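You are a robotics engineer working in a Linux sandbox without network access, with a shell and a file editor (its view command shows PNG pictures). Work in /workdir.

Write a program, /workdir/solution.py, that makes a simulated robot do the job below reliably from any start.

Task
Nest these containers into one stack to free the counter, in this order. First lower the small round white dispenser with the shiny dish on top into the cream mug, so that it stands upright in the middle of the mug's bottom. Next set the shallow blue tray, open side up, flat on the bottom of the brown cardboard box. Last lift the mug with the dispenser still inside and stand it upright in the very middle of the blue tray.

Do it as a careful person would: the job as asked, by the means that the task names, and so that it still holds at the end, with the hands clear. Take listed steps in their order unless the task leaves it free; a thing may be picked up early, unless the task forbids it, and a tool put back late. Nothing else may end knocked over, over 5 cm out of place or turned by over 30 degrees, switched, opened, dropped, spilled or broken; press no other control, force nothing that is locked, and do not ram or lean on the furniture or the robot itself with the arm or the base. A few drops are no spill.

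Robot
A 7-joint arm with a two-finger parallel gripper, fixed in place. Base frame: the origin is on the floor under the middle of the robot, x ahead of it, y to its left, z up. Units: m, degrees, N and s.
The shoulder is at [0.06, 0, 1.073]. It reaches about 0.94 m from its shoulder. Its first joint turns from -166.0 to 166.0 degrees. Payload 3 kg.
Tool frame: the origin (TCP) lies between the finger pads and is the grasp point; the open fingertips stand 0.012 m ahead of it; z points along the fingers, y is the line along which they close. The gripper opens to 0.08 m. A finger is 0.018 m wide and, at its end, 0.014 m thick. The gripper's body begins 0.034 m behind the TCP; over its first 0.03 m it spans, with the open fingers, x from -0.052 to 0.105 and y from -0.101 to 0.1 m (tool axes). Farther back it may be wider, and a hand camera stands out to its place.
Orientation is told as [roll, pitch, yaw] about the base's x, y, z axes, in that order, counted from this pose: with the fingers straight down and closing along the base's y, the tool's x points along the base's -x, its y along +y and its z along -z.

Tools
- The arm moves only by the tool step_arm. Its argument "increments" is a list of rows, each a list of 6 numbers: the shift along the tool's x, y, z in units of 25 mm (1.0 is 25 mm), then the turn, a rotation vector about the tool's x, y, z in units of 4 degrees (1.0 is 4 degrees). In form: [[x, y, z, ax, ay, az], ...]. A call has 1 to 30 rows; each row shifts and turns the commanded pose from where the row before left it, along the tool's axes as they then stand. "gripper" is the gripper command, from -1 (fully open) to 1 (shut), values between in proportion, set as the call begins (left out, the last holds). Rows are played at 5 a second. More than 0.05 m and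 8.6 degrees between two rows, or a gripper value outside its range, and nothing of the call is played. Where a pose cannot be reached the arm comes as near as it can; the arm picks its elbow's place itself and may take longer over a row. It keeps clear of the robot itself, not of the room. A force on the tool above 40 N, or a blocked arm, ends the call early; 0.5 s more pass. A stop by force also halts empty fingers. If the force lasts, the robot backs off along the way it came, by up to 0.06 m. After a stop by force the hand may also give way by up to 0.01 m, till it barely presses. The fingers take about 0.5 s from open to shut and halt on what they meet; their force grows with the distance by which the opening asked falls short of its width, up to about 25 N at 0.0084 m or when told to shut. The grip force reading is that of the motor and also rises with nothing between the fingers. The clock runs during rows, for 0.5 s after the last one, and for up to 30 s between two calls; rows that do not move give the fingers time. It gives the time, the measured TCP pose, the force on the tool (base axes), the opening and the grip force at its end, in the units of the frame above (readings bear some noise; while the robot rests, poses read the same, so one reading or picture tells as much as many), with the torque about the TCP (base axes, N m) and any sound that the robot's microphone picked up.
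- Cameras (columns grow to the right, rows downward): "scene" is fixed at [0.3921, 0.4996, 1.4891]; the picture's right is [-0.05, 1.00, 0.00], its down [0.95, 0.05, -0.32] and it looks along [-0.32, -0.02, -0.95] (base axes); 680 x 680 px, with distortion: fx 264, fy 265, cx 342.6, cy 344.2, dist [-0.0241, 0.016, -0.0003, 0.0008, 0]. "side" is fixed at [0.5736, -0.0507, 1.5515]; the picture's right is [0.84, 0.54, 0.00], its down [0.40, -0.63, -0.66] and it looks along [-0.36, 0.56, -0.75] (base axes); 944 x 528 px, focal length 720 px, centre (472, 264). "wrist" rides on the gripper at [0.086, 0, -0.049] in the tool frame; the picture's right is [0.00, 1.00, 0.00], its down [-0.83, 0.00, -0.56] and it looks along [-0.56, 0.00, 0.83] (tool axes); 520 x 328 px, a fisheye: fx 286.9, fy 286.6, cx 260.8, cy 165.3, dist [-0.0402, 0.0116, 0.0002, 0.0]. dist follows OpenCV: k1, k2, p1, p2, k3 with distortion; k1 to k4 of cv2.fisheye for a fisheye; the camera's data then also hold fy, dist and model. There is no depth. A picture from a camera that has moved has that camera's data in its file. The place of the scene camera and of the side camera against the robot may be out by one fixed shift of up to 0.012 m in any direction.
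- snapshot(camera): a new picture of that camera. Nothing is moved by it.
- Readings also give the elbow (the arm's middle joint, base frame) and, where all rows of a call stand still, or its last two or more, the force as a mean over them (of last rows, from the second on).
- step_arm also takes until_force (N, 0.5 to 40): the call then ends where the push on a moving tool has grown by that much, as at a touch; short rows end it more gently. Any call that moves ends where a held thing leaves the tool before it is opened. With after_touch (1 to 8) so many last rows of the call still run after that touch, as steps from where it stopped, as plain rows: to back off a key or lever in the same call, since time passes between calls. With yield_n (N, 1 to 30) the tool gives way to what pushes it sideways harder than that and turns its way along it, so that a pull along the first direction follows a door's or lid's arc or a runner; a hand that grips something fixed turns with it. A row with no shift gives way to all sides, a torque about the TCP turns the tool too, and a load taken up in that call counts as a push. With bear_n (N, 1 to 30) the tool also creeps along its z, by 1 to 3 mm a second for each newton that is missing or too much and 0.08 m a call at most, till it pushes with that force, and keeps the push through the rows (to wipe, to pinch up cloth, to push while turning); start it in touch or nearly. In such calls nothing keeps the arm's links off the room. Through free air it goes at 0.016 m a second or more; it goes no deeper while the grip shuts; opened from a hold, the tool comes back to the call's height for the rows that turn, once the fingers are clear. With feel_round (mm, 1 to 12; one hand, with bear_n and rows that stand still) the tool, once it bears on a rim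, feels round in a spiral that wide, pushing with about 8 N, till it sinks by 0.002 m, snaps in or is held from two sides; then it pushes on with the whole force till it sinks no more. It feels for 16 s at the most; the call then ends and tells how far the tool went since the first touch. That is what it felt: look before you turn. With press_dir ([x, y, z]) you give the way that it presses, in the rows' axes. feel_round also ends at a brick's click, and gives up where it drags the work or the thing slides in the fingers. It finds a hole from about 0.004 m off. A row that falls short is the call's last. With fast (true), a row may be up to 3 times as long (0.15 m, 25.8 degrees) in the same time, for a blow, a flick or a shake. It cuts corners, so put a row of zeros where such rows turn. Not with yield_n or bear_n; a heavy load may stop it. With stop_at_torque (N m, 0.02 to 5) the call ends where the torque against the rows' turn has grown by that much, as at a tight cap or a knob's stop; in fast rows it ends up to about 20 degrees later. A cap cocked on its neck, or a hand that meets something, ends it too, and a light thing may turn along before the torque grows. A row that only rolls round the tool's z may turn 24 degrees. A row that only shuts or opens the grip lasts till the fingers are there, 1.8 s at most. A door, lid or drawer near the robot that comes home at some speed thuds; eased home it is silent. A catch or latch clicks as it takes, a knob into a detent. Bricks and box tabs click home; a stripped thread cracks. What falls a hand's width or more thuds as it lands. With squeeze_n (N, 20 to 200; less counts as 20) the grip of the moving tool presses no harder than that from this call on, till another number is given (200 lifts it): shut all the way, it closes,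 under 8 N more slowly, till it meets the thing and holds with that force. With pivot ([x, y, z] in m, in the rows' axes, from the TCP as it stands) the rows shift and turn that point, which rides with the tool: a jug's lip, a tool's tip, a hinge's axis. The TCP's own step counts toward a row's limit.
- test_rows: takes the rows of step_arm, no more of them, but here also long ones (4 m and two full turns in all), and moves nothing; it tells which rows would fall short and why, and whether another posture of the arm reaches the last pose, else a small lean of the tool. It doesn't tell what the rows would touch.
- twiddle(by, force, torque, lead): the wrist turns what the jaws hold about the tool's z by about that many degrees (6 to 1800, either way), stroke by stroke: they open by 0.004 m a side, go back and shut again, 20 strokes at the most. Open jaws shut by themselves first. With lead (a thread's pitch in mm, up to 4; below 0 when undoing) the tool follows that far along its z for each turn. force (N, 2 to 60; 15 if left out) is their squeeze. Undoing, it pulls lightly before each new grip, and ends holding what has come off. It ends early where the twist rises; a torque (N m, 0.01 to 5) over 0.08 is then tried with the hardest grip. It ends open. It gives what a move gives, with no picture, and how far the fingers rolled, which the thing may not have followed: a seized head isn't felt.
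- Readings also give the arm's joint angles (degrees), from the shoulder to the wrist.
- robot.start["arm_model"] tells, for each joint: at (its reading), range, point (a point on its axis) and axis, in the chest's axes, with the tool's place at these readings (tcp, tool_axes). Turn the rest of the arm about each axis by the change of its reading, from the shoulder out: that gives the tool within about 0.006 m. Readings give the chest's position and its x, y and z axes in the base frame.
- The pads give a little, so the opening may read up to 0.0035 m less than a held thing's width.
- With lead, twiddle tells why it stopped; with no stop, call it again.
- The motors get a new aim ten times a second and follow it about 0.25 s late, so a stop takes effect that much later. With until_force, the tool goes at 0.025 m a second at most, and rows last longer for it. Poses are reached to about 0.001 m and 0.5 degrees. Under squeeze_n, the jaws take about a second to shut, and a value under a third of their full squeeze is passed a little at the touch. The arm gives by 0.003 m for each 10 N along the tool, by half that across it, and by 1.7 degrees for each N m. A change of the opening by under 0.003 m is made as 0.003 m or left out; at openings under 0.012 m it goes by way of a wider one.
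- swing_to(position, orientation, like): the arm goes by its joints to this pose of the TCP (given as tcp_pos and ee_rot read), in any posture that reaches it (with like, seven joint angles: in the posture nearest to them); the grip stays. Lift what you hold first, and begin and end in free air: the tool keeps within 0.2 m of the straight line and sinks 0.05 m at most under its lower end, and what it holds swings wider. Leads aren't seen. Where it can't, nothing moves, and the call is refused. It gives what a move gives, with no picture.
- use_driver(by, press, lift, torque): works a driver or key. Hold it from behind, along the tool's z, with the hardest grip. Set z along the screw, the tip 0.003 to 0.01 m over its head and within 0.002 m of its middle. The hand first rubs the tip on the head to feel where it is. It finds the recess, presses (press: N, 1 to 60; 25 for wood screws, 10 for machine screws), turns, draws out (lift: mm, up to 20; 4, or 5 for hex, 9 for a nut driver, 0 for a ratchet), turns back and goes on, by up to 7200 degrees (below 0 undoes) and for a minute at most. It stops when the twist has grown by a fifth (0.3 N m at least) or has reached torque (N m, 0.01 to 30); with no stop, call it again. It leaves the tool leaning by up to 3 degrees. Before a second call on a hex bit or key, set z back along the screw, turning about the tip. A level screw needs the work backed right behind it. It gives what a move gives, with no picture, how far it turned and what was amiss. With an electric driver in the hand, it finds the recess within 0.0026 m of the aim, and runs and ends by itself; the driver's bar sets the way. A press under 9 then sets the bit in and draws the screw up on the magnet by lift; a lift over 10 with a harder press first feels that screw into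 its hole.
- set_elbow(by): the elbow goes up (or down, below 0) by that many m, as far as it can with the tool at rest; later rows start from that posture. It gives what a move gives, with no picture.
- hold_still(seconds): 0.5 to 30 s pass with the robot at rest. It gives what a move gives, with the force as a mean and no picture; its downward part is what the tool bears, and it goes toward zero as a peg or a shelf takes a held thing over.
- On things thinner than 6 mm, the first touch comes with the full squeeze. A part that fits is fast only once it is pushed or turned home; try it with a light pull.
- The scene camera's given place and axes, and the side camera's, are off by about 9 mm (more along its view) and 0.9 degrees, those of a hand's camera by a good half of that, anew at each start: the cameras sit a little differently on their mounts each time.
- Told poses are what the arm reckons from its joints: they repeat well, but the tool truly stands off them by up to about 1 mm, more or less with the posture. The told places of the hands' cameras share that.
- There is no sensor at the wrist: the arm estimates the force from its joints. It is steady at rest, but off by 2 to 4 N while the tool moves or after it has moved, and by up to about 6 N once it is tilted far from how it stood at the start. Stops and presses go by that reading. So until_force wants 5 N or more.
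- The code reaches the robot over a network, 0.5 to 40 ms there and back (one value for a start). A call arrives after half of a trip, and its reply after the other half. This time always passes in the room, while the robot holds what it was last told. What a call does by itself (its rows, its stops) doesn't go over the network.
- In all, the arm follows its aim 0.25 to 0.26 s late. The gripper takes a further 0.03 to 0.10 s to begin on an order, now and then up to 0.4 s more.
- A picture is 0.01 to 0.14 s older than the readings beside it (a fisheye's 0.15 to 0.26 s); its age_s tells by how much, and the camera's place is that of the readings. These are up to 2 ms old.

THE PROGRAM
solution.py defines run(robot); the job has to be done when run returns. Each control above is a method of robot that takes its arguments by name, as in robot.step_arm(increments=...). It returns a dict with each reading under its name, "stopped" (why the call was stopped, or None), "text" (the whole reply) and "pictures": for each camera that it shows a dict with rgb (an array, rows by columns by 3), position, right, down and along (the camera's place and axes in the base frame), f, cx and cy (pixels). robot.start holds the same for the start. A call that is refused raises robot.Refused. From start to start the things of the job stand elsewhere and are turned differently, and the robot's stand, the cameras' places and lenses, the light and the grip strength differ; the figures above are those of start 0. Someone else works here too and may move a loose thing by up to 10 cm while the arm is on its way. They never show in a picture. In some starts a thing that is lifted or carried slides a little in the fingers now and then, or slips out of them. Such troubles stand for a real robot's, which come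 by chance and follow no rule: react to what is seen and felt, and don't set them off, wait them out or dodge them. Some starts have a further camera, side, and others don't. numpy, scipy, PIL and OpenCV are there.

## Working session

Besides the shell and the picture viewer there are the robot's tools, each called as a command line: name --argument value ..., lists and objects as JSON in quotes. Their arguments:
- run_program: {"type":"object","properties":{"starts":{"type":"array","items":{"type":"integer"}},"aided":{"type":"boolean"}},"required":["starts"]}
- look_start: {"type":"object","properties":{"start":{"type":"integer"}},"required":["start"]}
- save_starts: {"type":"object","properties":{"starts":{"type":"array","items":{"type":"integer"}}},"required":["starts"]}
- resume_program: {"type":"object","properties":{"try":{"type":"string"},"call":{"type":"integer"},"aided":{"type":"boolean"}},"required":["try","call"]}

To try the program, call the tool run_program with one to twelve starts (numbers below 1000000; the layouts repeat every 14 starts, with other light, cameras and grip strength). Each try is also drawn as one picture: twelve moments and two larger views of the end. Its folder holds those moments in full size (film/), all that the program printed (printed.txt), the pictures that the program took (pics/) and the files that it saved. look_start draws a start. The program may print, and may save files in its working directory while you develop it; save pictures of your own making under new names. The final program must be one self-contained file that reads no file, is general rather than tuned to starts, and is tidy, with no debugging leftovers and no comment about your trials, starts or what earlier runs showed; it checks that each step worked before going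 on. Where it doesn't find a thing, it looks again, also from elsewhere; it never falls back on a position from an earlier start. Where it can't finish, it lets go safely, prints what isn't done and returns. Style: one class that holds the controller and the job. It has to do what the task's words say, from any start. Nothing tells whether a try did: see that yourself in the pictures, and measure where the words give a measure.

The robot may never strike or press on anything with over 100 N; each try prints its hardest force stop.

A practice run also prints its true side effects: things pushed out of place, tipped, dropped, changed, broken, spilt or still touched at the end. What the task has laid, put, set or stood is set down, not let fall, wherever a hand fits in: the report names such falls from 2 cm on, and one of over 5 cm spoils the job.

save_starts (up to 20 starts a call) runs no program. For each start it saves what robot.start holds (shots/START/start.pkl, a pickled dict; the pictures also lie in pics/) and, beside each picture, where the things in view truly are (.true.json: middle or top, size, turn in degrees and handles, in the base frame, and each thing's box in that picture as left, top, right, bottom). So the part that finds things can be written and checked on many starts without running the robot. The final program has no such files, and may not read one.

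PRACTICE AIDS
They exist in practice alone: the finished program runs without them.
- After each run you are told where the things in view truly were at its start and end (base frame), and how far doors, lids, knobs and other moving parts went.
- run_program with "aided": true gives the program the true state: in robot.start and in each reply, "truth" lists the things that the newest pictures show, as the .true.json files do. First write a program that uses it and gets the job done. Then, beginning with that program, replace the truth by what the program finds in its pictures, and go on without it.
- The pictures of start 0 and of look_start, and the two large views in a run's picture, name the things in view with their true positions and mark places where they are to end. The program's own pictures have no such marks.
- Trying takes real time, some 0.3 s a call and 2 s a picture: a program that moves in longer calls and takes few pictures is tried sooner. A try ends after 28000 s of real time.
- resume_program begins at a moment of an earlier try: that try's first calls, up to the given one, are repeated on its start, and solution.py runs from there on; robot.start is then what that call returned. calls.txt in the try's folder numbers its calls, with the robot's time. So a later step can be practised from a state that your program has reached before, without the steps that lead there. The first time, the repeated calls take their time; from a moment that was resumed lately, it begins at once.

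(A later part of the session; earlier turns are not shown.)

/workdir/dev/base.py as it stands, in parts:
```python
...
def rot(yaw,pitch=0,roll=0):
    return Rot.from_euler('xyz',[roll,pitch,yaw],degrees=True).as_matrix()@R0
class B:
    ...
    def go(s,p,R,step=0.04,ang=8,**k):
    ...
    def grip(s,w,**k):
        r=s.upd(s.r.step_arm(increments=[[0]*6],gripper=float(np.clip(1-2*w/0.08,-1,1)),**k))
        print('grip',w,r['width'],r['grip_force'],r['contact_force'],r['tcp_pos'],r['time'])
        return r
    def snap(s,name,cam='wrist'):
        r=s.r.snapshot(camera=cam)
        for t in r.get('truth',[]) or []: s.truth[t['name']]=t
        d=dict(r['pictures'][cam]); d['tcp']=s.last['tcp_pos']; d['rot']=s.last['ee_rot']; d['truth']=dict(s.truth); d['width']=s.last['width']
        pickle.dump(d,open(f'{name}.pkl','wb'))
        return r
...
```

View /workdir/viz/a.png

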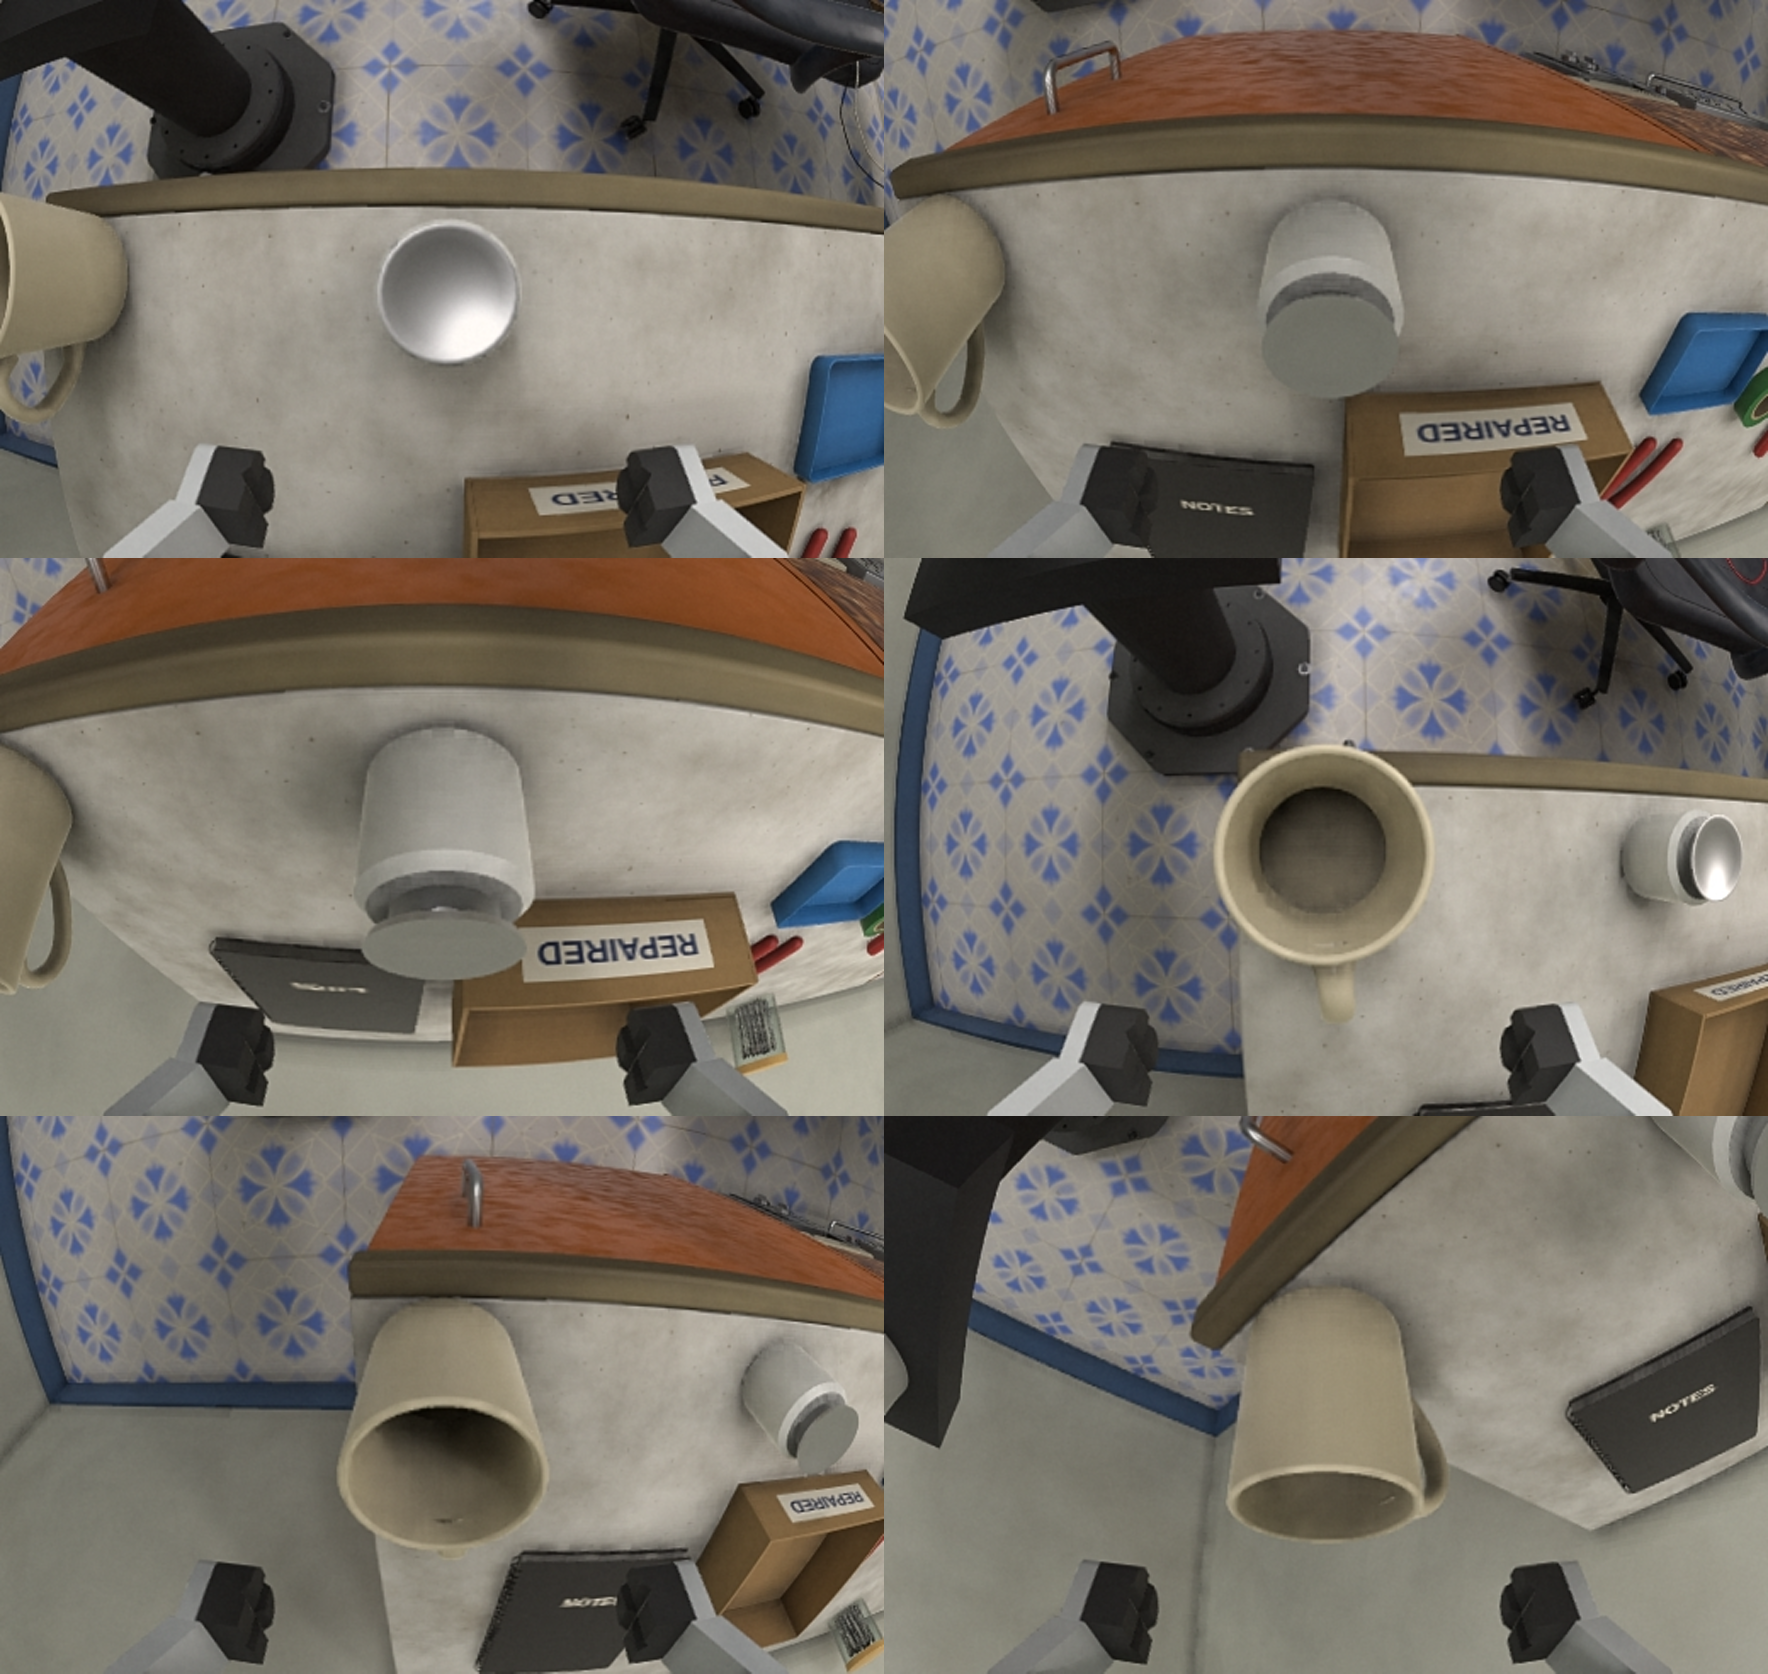

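View /workdir/viz/b.png

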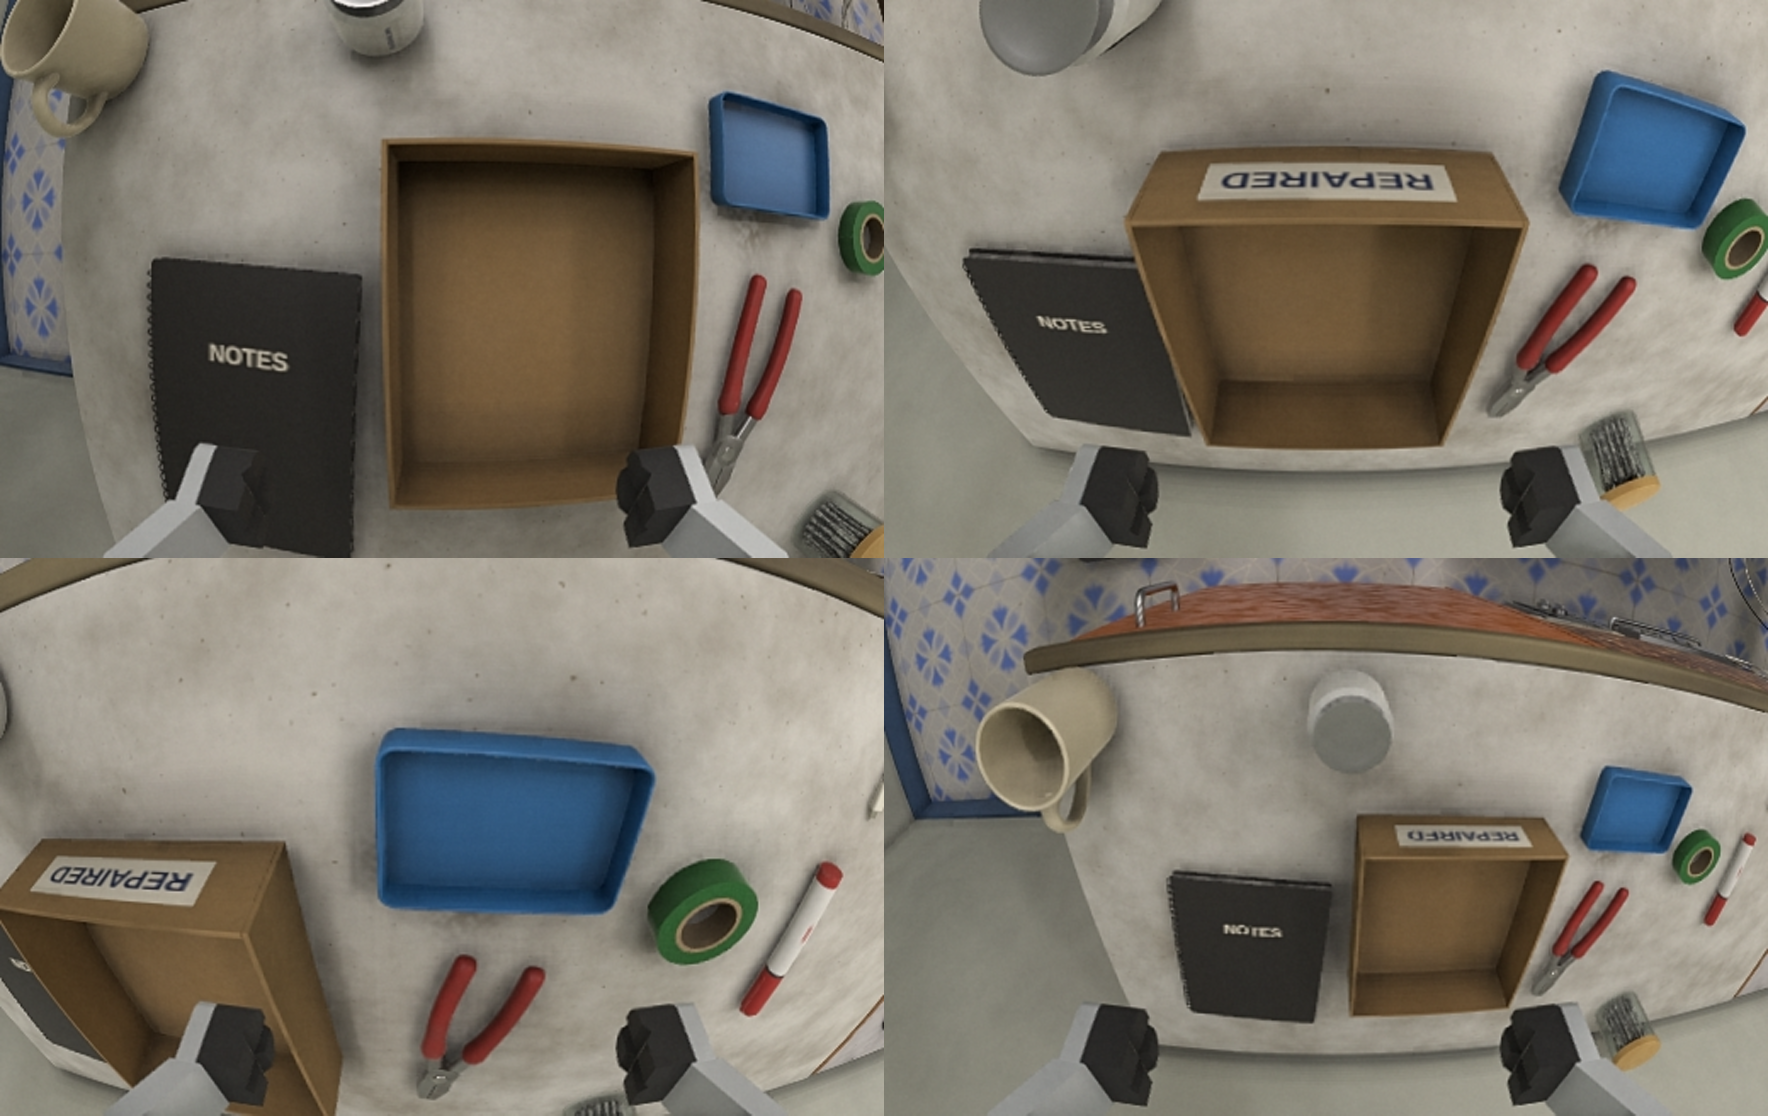

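```bash
cd /workdir; cat dev/base.py > solution.py; cat >> solution.py <<'EOF'
def run(robot):
    b=B(robot)
    b.go([0.33,0.40,1.05],rot(0)); b.snap('a')
    T=b.truth
    d=np.array(T['alcohol dispenser']['centre']); m=np.array(T['mug']['centre'])
    y=np.radians(T['mug']['yaw']); m=m-0.019*np.array([np.cos(y),np.sin(y),0])
    R=rot(0)
    b.go([d[0],d[1],0.86],R)
    for i in range(3): b.go([d[0],d[1],0.86],R)
    for i in range(2): b.grip(0.08)
    for tip in [0.819,0.818,0.817,0.816,0.814,0.81,0.806,0.80,0.79]:
        b.go([d[0],d[1],tip+0.012],R,step=0.01)
        b.grip(0.0,squeeze_n=20); b.grip(0.0,squeeze_n=200); b.grip(0.07)
    b.go([d[0],d[1],0.90],R)
    b.snap('b'); print(b.truth['alcohol dispenser'])
    b.go([m[0],m[1],0.90],R); b.grip(0.02)
    for tip in [0.843,0.84,0.835,0.83,0.825]:
        b.go([m[0],m[1],tip+0.012],R,step=0.01)
        b.grip(0.08,squeeze_n=20); b.grip(0.08); b.snap('in%d'%(tip*1000)); b.grip(0.02)
    b.go([m[0],m[1],0.90],R); b.grip(0.08)
    b.snap('c'); print(b.truth['mug'])
    b.go([m[0],m[1],0.862],R); b.go([m[0],m[1],0.862],R); b.snap('d')
    for tip in [0.84,0.83,0.82,0.81]:
        b.go([m[0],m[1],tip+0.012],R,step=0.005,until_force=6)
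        b.grip(0.0,squeeze_n=20); b.grip(0.0,squeeze_n=200); b.grip(0.08)
    b.go([m[0],m[1],0.90],R,step=0.01)
EOF
```

```text
(no output)
```

run_program --starts '[7]' --aided true

```text
start 7: the program ran to its end; ended at 125 s after 96 calls; force stops 0; side effects: none; picture: runs/003_start7/film.png
truly, at the start (base frame, m): alcohol dispenser middle [0.392, 0.347, 0.784], turned -131.0 degrees; mug middle [0.386, 0.222, 0.797], turned -30.0 degrees; parts tray middle [0.314, 0.6, 0.76], turned 74.0 degrees; box for repaired phones top [0.521, 0.529, 0.752], turned -179.0 degrees; notebook middle [0.6, 0.32, 0.756], turned 85.0 degrees
truly, at the end (base frame, m): alcohol dispenser middle [0.392, 0.348, 0.784], turned -135.0 degrees; mug middle [0.386, 0.225, 0.797], turned -31.0 degrees; parts tray middle [0.314, 0.6, 0.76], turned 74.0 degrees; box for repaired phones top [0.521, 0.529, 0.752], turned -179.0 degrees; notebook middle [0.6, 0.32, 0.756], turned 85.0 degrees; box for repaired phones middle [0.521, 0.529, 0.78], turned -179.0 degrees
truly, parts that move: orange cupboard door turns from 0 (shut) to 100 (open) degrees: 0 at the start, 0 to 0 on the way, 0 at the end
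 -0.02] w 0.08 0.1 None [] [10.8, -1.9, 26.4, 158.8, 2.3, 22.9, 34.9] t 99.7 0.65
go [0.3695 0.2315 0.862 ] err mm [-0.2  0.1  0.3] deg 0.32 F [0.4, 0.9, 0.5] T [-0.14, 0.07, 0.03] w 0.08 0.1 None [] [10.9, -1.8, 26.4, 158.9, 2.3, 22.7, 35.4] t 100.4 0.69
go [0.3695 0.2315 0.852 ] err mm [0.7 0.3 4.9] deg 0.36 F [1.1, -0.4, 1.1] T [-0.2, 0.09, -0.02] w 0.08 0.1 stopped in row 3: the force on the tool changed by as much as was asked; the commanded pose now lies on the row's line, as far along as the tool got [] [10.6, -0.6, 26.3, 158.7, 1.1, 21.7, 36.2] t 101.6 1.25
grip 0.0 0.0 21.2 [-0.2, 1.1, 0.8] [0.3704, 0.2307, 0.8573] 104.3
grip 0.0 0.0 20.8 [-0.2, 1.2, 0.8] [0.3703, 0.2307, 0.8573] 105.0
grip 0.08 0.08 0.0 [-0.1, 1.2, 0.8] [0.3703, 0.2307, 0.8573] 106.3
go [0.3695 0.2315 0.842 ] err mm [ 0.8 -0.8 15.2] deg 0.24 F [-1.4, 0.6, 4.3] T [0.19, 0.2, -0.03] w 0.08 0.0 stopped in row 2: the force on the tool changed by as much as was asked; the commanded pose now lies on the row's line, as far along as the tool got [] [10.5, -0.7, 26.3, 158.7, 0.4, 21.9, 36.4] t 107.2 2.11
grip 0.0 0.0 16.4 [-0.3, 1.4, 0.4] [0.3701, 0.2306, 0.8572] 110.4
grip 0.0 0.0 16.3 [-0.5, 1.2, 0.4] [0.3701, 0.2306, 0.8572] 111.1
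grip 0.08 0.08 0.0 [-0.2, 1.3, 0.4] [0.3701, 0.2306, 0.8572] 112.2
go [0.3695 0.2315 0.832 ] err mm [ 1.2 -0.7 25.1] deg 0.17 F [0.2, 0.4, 1.5] T [-0.07, 0.0, -0.16] w 0.08 0.0 stopped in row 2: the force on the tool changed by as much as was asked; the commanded pose now lies on the row's line, as far along as the tool got [] [10.5, -0.6, 26.3, 158.7, 1.0, 21.9, 35.8] t 113.1 2.07
grip 0.0 0.0 21.5 [-0.3, 0.3, 0.7] [0.3699, 0.2312, 0.8572] 115.9
grip 0.0 0.0 21.8 [-0.3, 0.3, 0.6] [0.3699, 0.2311, 0.8572] 116.6
grip 0.08 0.08 0.1 [-0.1, 0.2, 0.9] [0.3699, 0.2312, 0.8572] 117.7
go [0.3695 0.2315 0.822 ] err mm [ 0.7  0.4 34.8] deg 0.24 F [0.1, 0.3, 0.7] T [-0.12, -0.07, 0.04] w 0.08 0.0 stopped in row 2: the force on the tool changed by as much as was asked; the commanded pose now lies on the row's line, as far along as the tool got [] [10.6, -0.5, 26.3, 158.6, 1.3, 21.8, 35.6] t 118.7 1.1
grip 0.0 0.0 17.2 [-0.6, 0.4, 0.1] [0.3704, 0.2309, 0.8571] 121.4
grip 0.0 0.0 17.5 [-0.5, 0.4, 0.2] [0.3704, 0.2309, 0.8571] 122.1
grip 0.08 0.08 0.0 [-0.7, 1.1, 0.4] [0.3704, 0.2309, 0.8572] 123.2
go [0.3695 0.2315 0.9   ] err mm [-0.7  0.3 -0.8] deg 0.24 F [-0.4, 0.6, -0.3] T [-0.29, -0.04, -0.01] w 0.08 0.0 None [] [12.7, -9.3, 25.7, 158.4, 8.4, 30.2, 30.8] t 124.7 1.59
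```

```bash
cd /workdir; cat runs/*_start7/printed.txt | sed 's/\[\] \[[^]]*\]//' | cut -c1-170
```

```text
go [0.33 0.4  1.05] err mm [-0.1  0.4 -1.1] deg 0.1 F [-0.5, -0.1, 0.7] T [-0.04, 0.11, 0.06] w 0.08 0.1 None  t 2.5 2.51
go [0.392 0.347 0.86 ] err mm [-0.2  0.3  0.8] deg 0.1 F [-0.1, 0.8, 1.8] T [-0.06, 0.11, -0.08] w 0.08 0.0 None  t 4.3 1.56
go [0.392 0.347 0.86 ] err mm [ 0.2 -0.1 -0.6] deg 0.0 F [0.3, 1.2, 1.3] T [-0.2, 0.23, -0.12] w 0.08 0.0 None  t 5.0 1.38
go [0.392 0.347 0.86 ] err mm [ 0.2 -0.2 -0.6] deg 0.1 F [0.0, 1.6, 0.5] T [-0.26, 0.14, 0.03] w 0.08 0.1 None  t 5.7 0.65
go [0.392 0.347 0.86 ] err mm [ 0.1 -0.1  0.5] deg 0.0 F [-0.6, 0.9, 0.4] T [-0.22, 0.02, 0.09] w 0.08 0.1 None  t 6.4 1.44
grip 0.08 0.08 0.0 [-0.6, 0.9, 0.5] [0.3921, 0.3469, 0.8604] 7.2
grip 0.08 0.08 0.0 [-0.6, 1.0, 0.5] [0.3921, 0.3469, 0.8605] 7.9
go [0.392 0.347 0.831] err mm [-0.2  0.5  0.3] deg 0.41 F [-1.5, 0.6, 0.4] T [0.01, 0.02, -0.12] w 0.08 0.1 None  t 9.0 0.89
grip 0.0 0.0 11.2 [-1.4, 0.4, 0.4] [0.3918, 0.3473, 0.8313] 11.9
grip 0.0 0.0 11.8 [-1.5, 0.6, 0.6] [0.3918, 0.3473, 0.8313] 12.6
grip 0.07 0.07 0.1 [-1.3, 0.6, 0.6] [0.3918, 0.3473, 0.8313] 13.8
go [0.392 0.347 0.83 ] err mm [0.2 0.6 0.4] deg 0.0 F [-0.8, 0.3, 1.1] T [-0.01, 0.2, -0.13] w 0.07 0.0 None  t 14.5 0.68
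grip 0.0 0.046 16.2 [-0.9, 0.6, 1.0] [0.3922, 0.3469, 0.8305] 16.4
grip 0.0 0.0458 27.5 [-0.8, 0.6, 1.0] [0.3922, 0.3469, 0.8305] 17.1
grip 0.07 0.0698 0.0 [-0.7, 0.7, 0.9] [0.3922, 0.3469, 0.8305] 18.0
go [0.392 0.347 0.829] err mm [ 0.3 -0.5 -0.2] deg 0.1 F [-0.1, 0.6, 0.9] T [-0.01, 0.19, -0.08] w 0.0698 0.1 None  t 18.7 0.76
grip 0.0 0.046 16.7 [0.2, 0.5, 0.6] [0.3923, 0.3466, 0.8288] 20.8
grip 0.0 0.0458 27.6 [0.1, 0.7, 0.8] [0.3923, 0.3466, 0.8288] 22.0
grip 0.07 0.0698 0.0 [0.3, 0.5, 0.9] [0.3923, 0.3466, 0.8288] 22.9
go [0.392 0.347 0.828] err mm [0.  0.8 0. ] deg 0.17 F [-0.2, 1.2, 1.4] T [-0.08, 0.15, -0.04] w 0.0698 0.1 None  t 23.6 1.53
grip 0.0 0.046 17.0 [0.0, 0.7, 1.5] [0.3921, 0.3477, 0.8281] 25.6
grip 0.0 0.0458 27.3 [-0.3, 0.9, 1.5] [0.3921, 0.3477, 0.8281] 26.9
grip 0.07 0.0698 0.0 [-0.1, 1.0, 1.4] [0.3921, 0.3477, 0.8281] 27.8
go [0.392 0.347 0.826] err mm [-0.6 -0.6 -0.1] deg 0.14 F [-0.5, 1.3, 0.9] T [-0.04, 0.2, -0.06] w 0.0698 0.0 None  t 28.5 0.66
grip 0.0 0.046 16.8 [-0.3, 1.6, 1.2] [0.3915, 0.3464, 0.826] 30.5
grip 0.0 0.0458 27.3 [-0.3, 1.7, 1.2] [0.3915, 0.3464, 0.826] 31.8
grip 0.07 0.0698 0.1 [-0.3, 1.7, 1.2] [0.3915, 0.3464, 0.826] 32.7
go [0.392 0.347 0.822] err mm [ 0.2  0.4 -0.5] deg 0.1 F [-0.7, 0.2, 1.5] T [0.04, -0.01, 0.03] w 0.0698 0.0 None  t 33.4 0.75
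grip 0.0 0.0462 16.8 [-0.8, 0.1, 1.3] [0.3922, 0.3474, 0.8215] 35.4
grip 0.0 0.046 27.7 [-0.8, 0.0, 1.3] [0.3922, 0.3474, 0.8215] 36.7
grip 0.07 0.07 0.0 [-0.6, 0.2, 1.4] [0.3922, 0.3473, 0.8215] 37.6
go [0.392 0.347 0.818] err mm [0.2 0.4 0.5] deg 0.14 F [0.1, 1.2, 1.7] T [-0.16, 0.07, -0.02] w 0.07 0.0 None  t 38.3 0.79
grip 0.0 0.0461 17.2 [0.5, 0.3, 0.9] [0.3923, 0.3473, 0.818] 40.3
grip 0.0 0.046 27.5 [0.6, 0.3, 0.8] [0.3923, 0.3473, 0.818] 41.6
grip 0.07 0.07 0.0 [0.7, 0.3, 0.8] [0.3923, 0.3474, 0.818] 42.5
go [0.392 0.347 0.812] err mm [-0.6 -0.2  0. ] deg 0.24 F [-1.1, 0.7, 0.6] T [-0.17, -0.17, 0.06] w 0.07 0.0 None  t 43.4 0.85
grip 0.0 0.0537 16.8 [-0.9, 0.8, 0.4] [0.3913, 0.3468, 0.8121] 45.0
grip 0.0 0.0535 27.5 [-0.9, 1.0, 0.2] [0.3913, 0.3468, 0.8121] 45.7
grip 0.07 0.0695 0.1 [-1.0, 0.9, 0.5] [0.3913, 0.3468, 0.8121] 46.6
go [0.392 0.347 0.802] err mm [1.6 0.9 5.9] deg 1.57 F [-1.0, 0.7, 15.0] T [-1.27, 0.05, -0.1] w 0.0695 0.1 None  t 47.5 2.18
grip 0.0 0.0539 16.6 [-0.8, 0.9, 13.2] [0.3936, 0.3474, 0.8077] 49.2
grip 0.0 0.0538 27.0 [0.0, 0.1, 13.6] [0.3937, 0.3478, 0.8077] 50.5
grip 0.07 0.0698 0.1 [0.6, 0.5, 0.6] [0.3937, 0.3476, 0.8077] 52.0
go [0.392 0.347 0.9  ] err mm [-1.8 -4.2 -6. ] deg 2.0 F [0.1, 0.8, 0.4] T [-0.16, -0.02, -0.01] w 0.0698 0.1 None  t 53.1 2.19
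{'name': 'alcohol dispenser', 'centre': [0.392, 0.348, 0.784], 'size': [0.056, 0.056, 0.069], 'yaw': -135.0, 'tilt': 0, 'foot_top_z': [0.75, 0.819]}
go [0.3695 0.2315 0.9   ] err mm [0.5 0.  0.3] deg 0.14 F [-0.4, 0.9, 0.5] T [-0.09, 0.1, -0.11] w 0.0698 0.0 None  t 54.3 1.12
grip 0.02 0.0202 0.0 [-0.6, 1.4, 0.0] [0.3699, 0.2316, 0.9007] 55.4
go [0.3695 0.2315 0.855 ] err mm [ 0.4  0.1 -0.2] deg 0.22 F [-1.1, 0.5, 0.4] T [-0.21, -0.18, 0.05] w 0.0202 0.0 None  t 56.9 1.49
grip 0.08 0.043 0.0 [-1.0, 0.2, 0.2] [0.3698, 0.2316, 0.8549] 62.4
grip 0.08 0.043 0.0 [-1.2, 0.4, 0.4] [0.3698, 0.2316, 0.8549] 63.2
grip 0.02 0.0217 0.0 [-0.6, 0.7, 0.9] [0.3698, 0.2318, 0.8549] 64.3
go [0.3695 0.2315 0.852 ] err mm [0.3 0.4 1. ] deg 0.28 F [0.3, 1.1, -0.2] T [-0.24, -0.1, 0.06] w 0.0217 0.1 None  t 65.0 0.8
grip 0.08 0.0431 0.1 [0.7, 0.2, -0.5] [0.3693, 0.2317, 0.8522] 70.5
grip 0.08 0.0432 0.0 [0.9, 0.0, -0.5] [0.3693, 0.2317, 0.8522] 71.3
grip 0.02 0.0226 0.2 [0.6, 0.3, -0.4] [0.3693, 0.2318, 0.8522] 72.4
go [0.3695 0.2315 0.847 ] err mm [-0.   0.   0.4] deg 0.36 F [-1.1, -0.1, 0.4] T [-0.1, -0.01, 0.03] w 0.0196 0.0 None  t 73.1 0.72
grip 0.08 0.043 0.0 [-1.1, -0.2, 0.5] [0.3694, 0.2315, 0.8474] 78.6
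grip 0.08 0.043 0.0 [-1.0, 0.0, 0.6] [0.3694, 0.2315, 0.8474] 79.3
grip 0.02 0.0204 0.1 [-1.0, 0.0, 0.5] [0.3695, 0.2316, 0.8474] 80.7
go [0.3695 0.2315 0.842 ] err mm [ 0.3 -0.8 -0.3] deg 0.2 F [0.4, 1.1, 0.4] T [-0.04, 0.04, 0.13] w 0.0204 0.0 None  t 81.4 0.78
grip 0.08 0.0428 0.1 [0.3, 1.3, -0.1] [0.3698, 0.231, 0.8415] 86.9
grip 0.08 0.0428 0.1 [0.3, 1.4, -0.1] [0.3698, 0.231, 0.8415] 87.7
grip 0.02 0.0217 0.0 [0.1, 1.2, 0.4] [0.3698, 0.231, 0.8415] 88.8
go [0.3695 0.2315 0.837 ] err mm [ 0.1 -0.1  0. ] deg 0.3 F [-1.1, 0.9, 0.9] T [-0.18, 0.03, 0.05] w 0.0217 0.1 None  t 89.5 0.66
grip 0.08 0.0423 0.0 [-1.5, 0.3, 7.3] [0.3696, 0.2322, 0.8394] 95.0
grip 0.08 0.0424 0.1 [-1.8, 0.3, 7.2] [0.3696, 0.2322, 0.8394] 95.7
grip 0.02 0.0212 0.1 [-1.0, 1.1, -0.1] [0.3693, 0.2314, 0.8368] 96.9
go [0.3695 0.2315 0.9   ] err mm [-0.2  0.4  0.1] deg 0.24 F [-0.5, 0.9, 0.0] T [-0.04, -0.01, -0.07] w 0.0212 0.0 None  t 97.8 0.93
grip 0.08 0.08 0.0 [0.3, 0.7, 0.1] [0.3693, 0.2319, 0.9001] 98.9
{'name': 'mug', 'centre': [0.385, 0.223, 0.797], 'size': [0.116, 0.078, 0.095], 'yaw': -31.0, 'tilt': 0, 'foot_top_z': [0.75, 0.845], 'handles': [[0.431, 0.196, 0.805]]}
go [0.3695 0.2315 0.862 ] err mm [0.1 0.2 0.7] deg 0.22 F [0.0, 0.0, 0.2] T [0.0, 0.09, -0.02] w 0.08 0.1 None  t 99.7 0.65
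go [0.3695 0.2315 0.862 ] err mm [-0.2  0.1  0.3] deg 0.32 F [0.4, 0.9, 0.5] T [-0.14, 0.07, 0.03] w 0.08 0.1 None  t 100.4 0.69
go [0.3695 0.2315 0.852 ] err mm [0.7 0.3 4.9] deg 0.36 F [1.1, -0.4, 1.1] T [-0.2, 0.09, -0.02] w 0.08 0.1 stopped in row 3: the force on the tool changed by as much as 
grip 0.0 0.0 21.2 [-0.2, 1.1, 0.8] [0.3704, 0.2307, 0.8573] 104.3
grip 0.0 0.0 20.8 [-0.2, 1.2, 0.8] [0.3703, 0.2307, 0.8573] 105.0
grip 0.08 0.08 0.0 [-0.1, 1.2, 0.8] [0.3703, 0.2307, 0.8573] 106.3
go [0.3695 0.2315 0.842 ] err mm [ 0.8 -0.8 15.2] deg 0.24 F [-1.4, 0.6, 4.3] T [0.19, 0.2, -0.03] w 0.08 0.0 stopped in row 2: the force on the tool changed by as much a
grip 0.0 0.0 16.4 [-0.3, 1.4, 0.4] [0.3701, 0.2306, 0.8572] 110.4
grip 0.0 0.0 16.3 [-0.5, 1.2, 0.4] [0.3701, 0.2306, 0.8572] 111.1
grip 0.08 0.08 0.0 [-0.2, 1.3, 0.4] [0.3701, 0.2306, 0.8572] 112.2
go [0.3695 0.2315 0.832 ] err mm [ 1.2 -0.7 25.1] deg 0.17 F [0.2, 0.4, 1.5] T [-0.07, 0.0, -0.16] w 0.08 0.0 stopped in row 2: the force on the tool changed by as much a
grip 0.0 0.0 21.5 [-0.3, 0.3, 0.7] [0.3699, 0.2312, 0.8572] 115.9
grip 0.0 0.0 21.8 [-0.3, 0.3, 0.6] [0.3699, 0.2311, 0.8572] 116.6
grip 0.08 0.08 0.1 [-0.1, 0.2, 0.9] [0.3699, 0.2312, 0.8572] 117.7
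go [0.3695 0.2315 0.822 ] err mm [ 0.7  0.4 34.8] deg 0.24 F [0.1, 0.3, 0.7] T [-0.12, -0.07, 0.04] w 0.08 0.0 stopped in row 2: the force on the tool changed by as much 
grip 0.0 0.0 17.2 [-0.6, 0.4, 0.1] [0.3704, 0.2309, 0.8571] 121.4
grip 0.0 0.0 17.5 [-0.5, 0.4, 0.2] [0.3704, 0.2309, 0.8571] 122.1
grip 0.08 0.08 0.0 [-0.7, 1.1, 0.4] [0.3704, 0.2309, 0.8572] 123.2
go [0.3695 0.2315 0.9   ] err mm [-0.7  0.3 -0.8] deg 0.24 F [-0.4, 0.6, -0.3] T [-0.29, -0.04, -0.01] w 0.08 0.0 None  t 124.7 1.59
```

```bash
cd /workdir; cat dev/base.py > solution.py; cat >> solution.py <<'EOF'
def run(robot):
    b=B(robot)
    b.go([0.33,0.40,1.05],rot(0)); b.snap('a')
    T=b.truth
    def mug():
        m=np.array(T['mug']['centre']); y=np.radians(T['mug']['yaw']); return m-0.019*np.array([np.cos(y),np.sin(y),0])
    def show(n):
        b.snap(n,'side'); b.snap(n+'w'); print('   ',n,T['mug'],T['alcohol dispenser'])
    d=np.array(T['alcohol dispenser']['centre']); m=mug()
    R=rot(0)
    b.go([d[0],d[1],0.87],R)
    b.go([d[0],d[1],0.8285],R,step=0.01); b.go([d[0],d[1],0.8285],R,step=0.01)
    b.grip(0.0,squeeze_n=200); b.grip(0)
    b.go([d[0],d[1],0.94],R,step=0.015); show('lift')
    b.go([m[0],m[1],0.94],R,step=0.02); show('over')
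    b.go([m[0],m[1],0.865],R,step=0.01); 
    b.go([m[0],m[1],0.85],R,step=0.002,until_force=5); show('in')
    b.grip(0.056); show('dropped')
    b.go([m[0],m[1],0.90],R); b.grip(0.08); show('up')
    m=mug(); R=rot(-30); u=-R[:,0]
    for off in [0.03,0.025,0.02,0.017,0.014,0.011,0.008]:
        b.go([*(m-u*off)[:2],0.87],R); 
        r=b.go([*(m-u*off)[:2],0.845],R,step=0.005,until_force=5)
        if off in(0.02,0.014): b.grip(0,squeeze_n=20); b.grip(0.08); show('off%d'%(off*1000)); m=mug()
        b.go([*(m-u*off)[:2],0.87],R)
        if r['stopped']: break
    show('x'); m=mug()
    b.grip(0.018); v=R[:,1]; p=m+v*0.0375
    b.go([p[0],p[1],0.87],R); b.go([p[0],p[1],0.846],R,step=0.005,until_force=5)
    b.grip(0,squeeze_n=200); b.grip(0); show('pinch')
    b.go([p[0],p[1],0.90],R,step=0.01); print(robot.hold_still(seconds=1)['text']); show('pinchlift')
    b.go([p[0],p[1],0.84],R,step=0.005,until_force=6); b.grip(0.018); b.go([p[0],p[1],0.90],R,step=0.01); show('end')
EOF
```

```text
(no output)
```

run_program --starts '[7]' --aided true

```text
start 7: the program ran to its end; ended at 61 s after 71 calls; force stops 0; side effects: none; picture: runs/004_start7/film.png
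truly, at the start (base frame, m): alcohol dispenser middle [0.392, 0.347, 0.784], turned -131.0 degrees; mug middle [0.386, 0.222, 0.797], turned -30.0 degrees; parts tray middle [0.314, 0.6, 0.76], turned 74.0 degrees; box for repaired phones top [0.521, 0.529, 0.752], turned -179.0 degrees; notebook middle [0.6, 0.32, 0.756], turned 85.0 degrees
truly, at the end (base frame, m): alcohol dispenser middle [0.37, 0.239, 0.791], turned -135.0 degrees; mug middle [0.385, 0.228, 0.797], turned -32.0 degrees; parts tray middle [0.314, 0.6, 0.76], turned 74.0 degrees; box for repaired phones top [0.521, 0.529, 0.752], turned -179.0 degrees; notebook middle [0.6, 0.32, 0.756], turned 85.0 degrees; box for repaired phones middle [0.521, 0.529, 0.78], turned -179.0 degrees
1] w 0.0195 0.0 None [] [8.5, 2.1, 29.8, 152.3, -2.2, 26.2, 70.0] t 48.9 0.78
go [0.3883 0.265  0.846 ] err mm [0.2 1.  0.4] deg 0.41 F [-0.2, 0.8, 0.0] T [-0.39, -0.03, 0.05] w 0.0195 0.0 None [] [9.3, 6.7, 28.0, 152.3, -8.8, 21.7, 75.5] t 50.4 1.51
grip 0 0.0046 28.4 [-0.4, 0.9, 1.0] [0.3883, 0.2658, 0.8466] 51.3
grip 0 0.0046 27.3 [-0.3, 0.9, 0.7] [0.3883, 0.2658, 0.8466] 52.0
    pinch {'name': 'mug', 'centre': [0.385, 0.225, 0.797], 'size': [0.116, 0.078, 0.095], 'yaw': -33.0, 'tilt': 0, 'foot_top_z': [0.75, 0.845], 'handles': [[0.43, 0.196, 0.805]]} {'name': 'alcohol dispenser', 'centre': [0.369, 0.236, 0.791], 'size': [0.056, 0.056, 0.069], 'yaw': -136.0, 'tilt': 0, 'foot_top_z': [0.757, 0.826]}
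go [0.3883 0.265  0.9   ] err mm [ 0.  -0.4 -0.4] deg 0.3 F [0.6, 0.1, -4.9] T [0.09, 0.16, 0.02] w 0.0046 28.1 None [] [9.4, -3.8, 30.0, 152.3, 3.6, 30.8, 66.5] t 53.8 3.09
time: 55.3
tcp_pos: [0.3884, 0.2647, 0.8995]
ee_rot: [0.2, -0.1, -30.2]
contact_force: [0.6, 0.1, -4.6]
mean force: [0.6, 0.12, -4.73]
torque: [0.1, 0.16, 0.01]
width: 0.0046
grip_force: 28.2
joint angles: [9.4, -3.7, 30.0, 152.3, 3.6, 30.8, 66.6]
elbow: [0.103, 0.0492, 1.3929]
chest position: [0.0002, 0.0002, 1.0729]
chest axes: [[1.0, 0.0, -0.0001], [0.0, 1.0, 0.0], [0.0001, 0.0, 1.0]]
    pinchlift {'name': 'mug', 'centre': [0.385, 0.225, 0.849], 'size': [0.116, 0.078, 0.095], 'yaw': -33.0, 'tilt': 2, 'foot_top_z': [0.799, 0.899], 'handles': [[0.43, 0.196, 0.856]]} {'name': 'alcohol dispenser', 'centre': [0.37, 0.237, 0.843], 'size': [0.056, 0.056, 0.069], 'yaw': -136.0, 'tilt': 2, 'foot_top_z': [0.807, 0.879]}
go [0.3883 0.265  0.84  ] err mm [0.1 0.5 9. ] deg 0.3 F [-0.9, 0.8, -3.4] T [0.05, -0.14, -0.03] w 0.0046 27.7 stopped in row 12: the force on the tool changed by as much as was asked; the commanded pose now lies on the row's line, as far along as the tool got [] [9.2, 6.3, 28.3, 152.0, -8.2, 22.8, 74.7] t 58.3 5.45
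grip 0.018 0.0176 0.2 [-1.0, -0.3, 0.8] [0.3889, 0.2648, 0.8489] 59.2
go [0.3883 0.265  0.9   ] err mm [-0.4  0.2  0.1] deg 0.3 F [-0.2, 0.6, 0.4] T [-0.23, 0.07, -0.17] w 0.0176 0.1 None [] [9.3, -3.8, 30.2, 152.1, 4.2, 31.1, 65.6] t 61.0 1.58
    end {'name': 'mug', 'centre': [0.385, 0.228, 0.797], 'size': [0.116, 0.078, 0.095], 'yaw': -32.0, 'tilt': 0, 'foot_top_z': [0.75, 0.845], 'handles': [[0.43, 0.199, 0.805]]} {'name': 'alcohol dispenser', 'centre': [0.37, 0.239, 0.791], 'size': [0.056, 0.056, 0.069], 'yaw': -135.0, 'tilt': 0, 'foot_top_z': [0.757, 0.826]}
```

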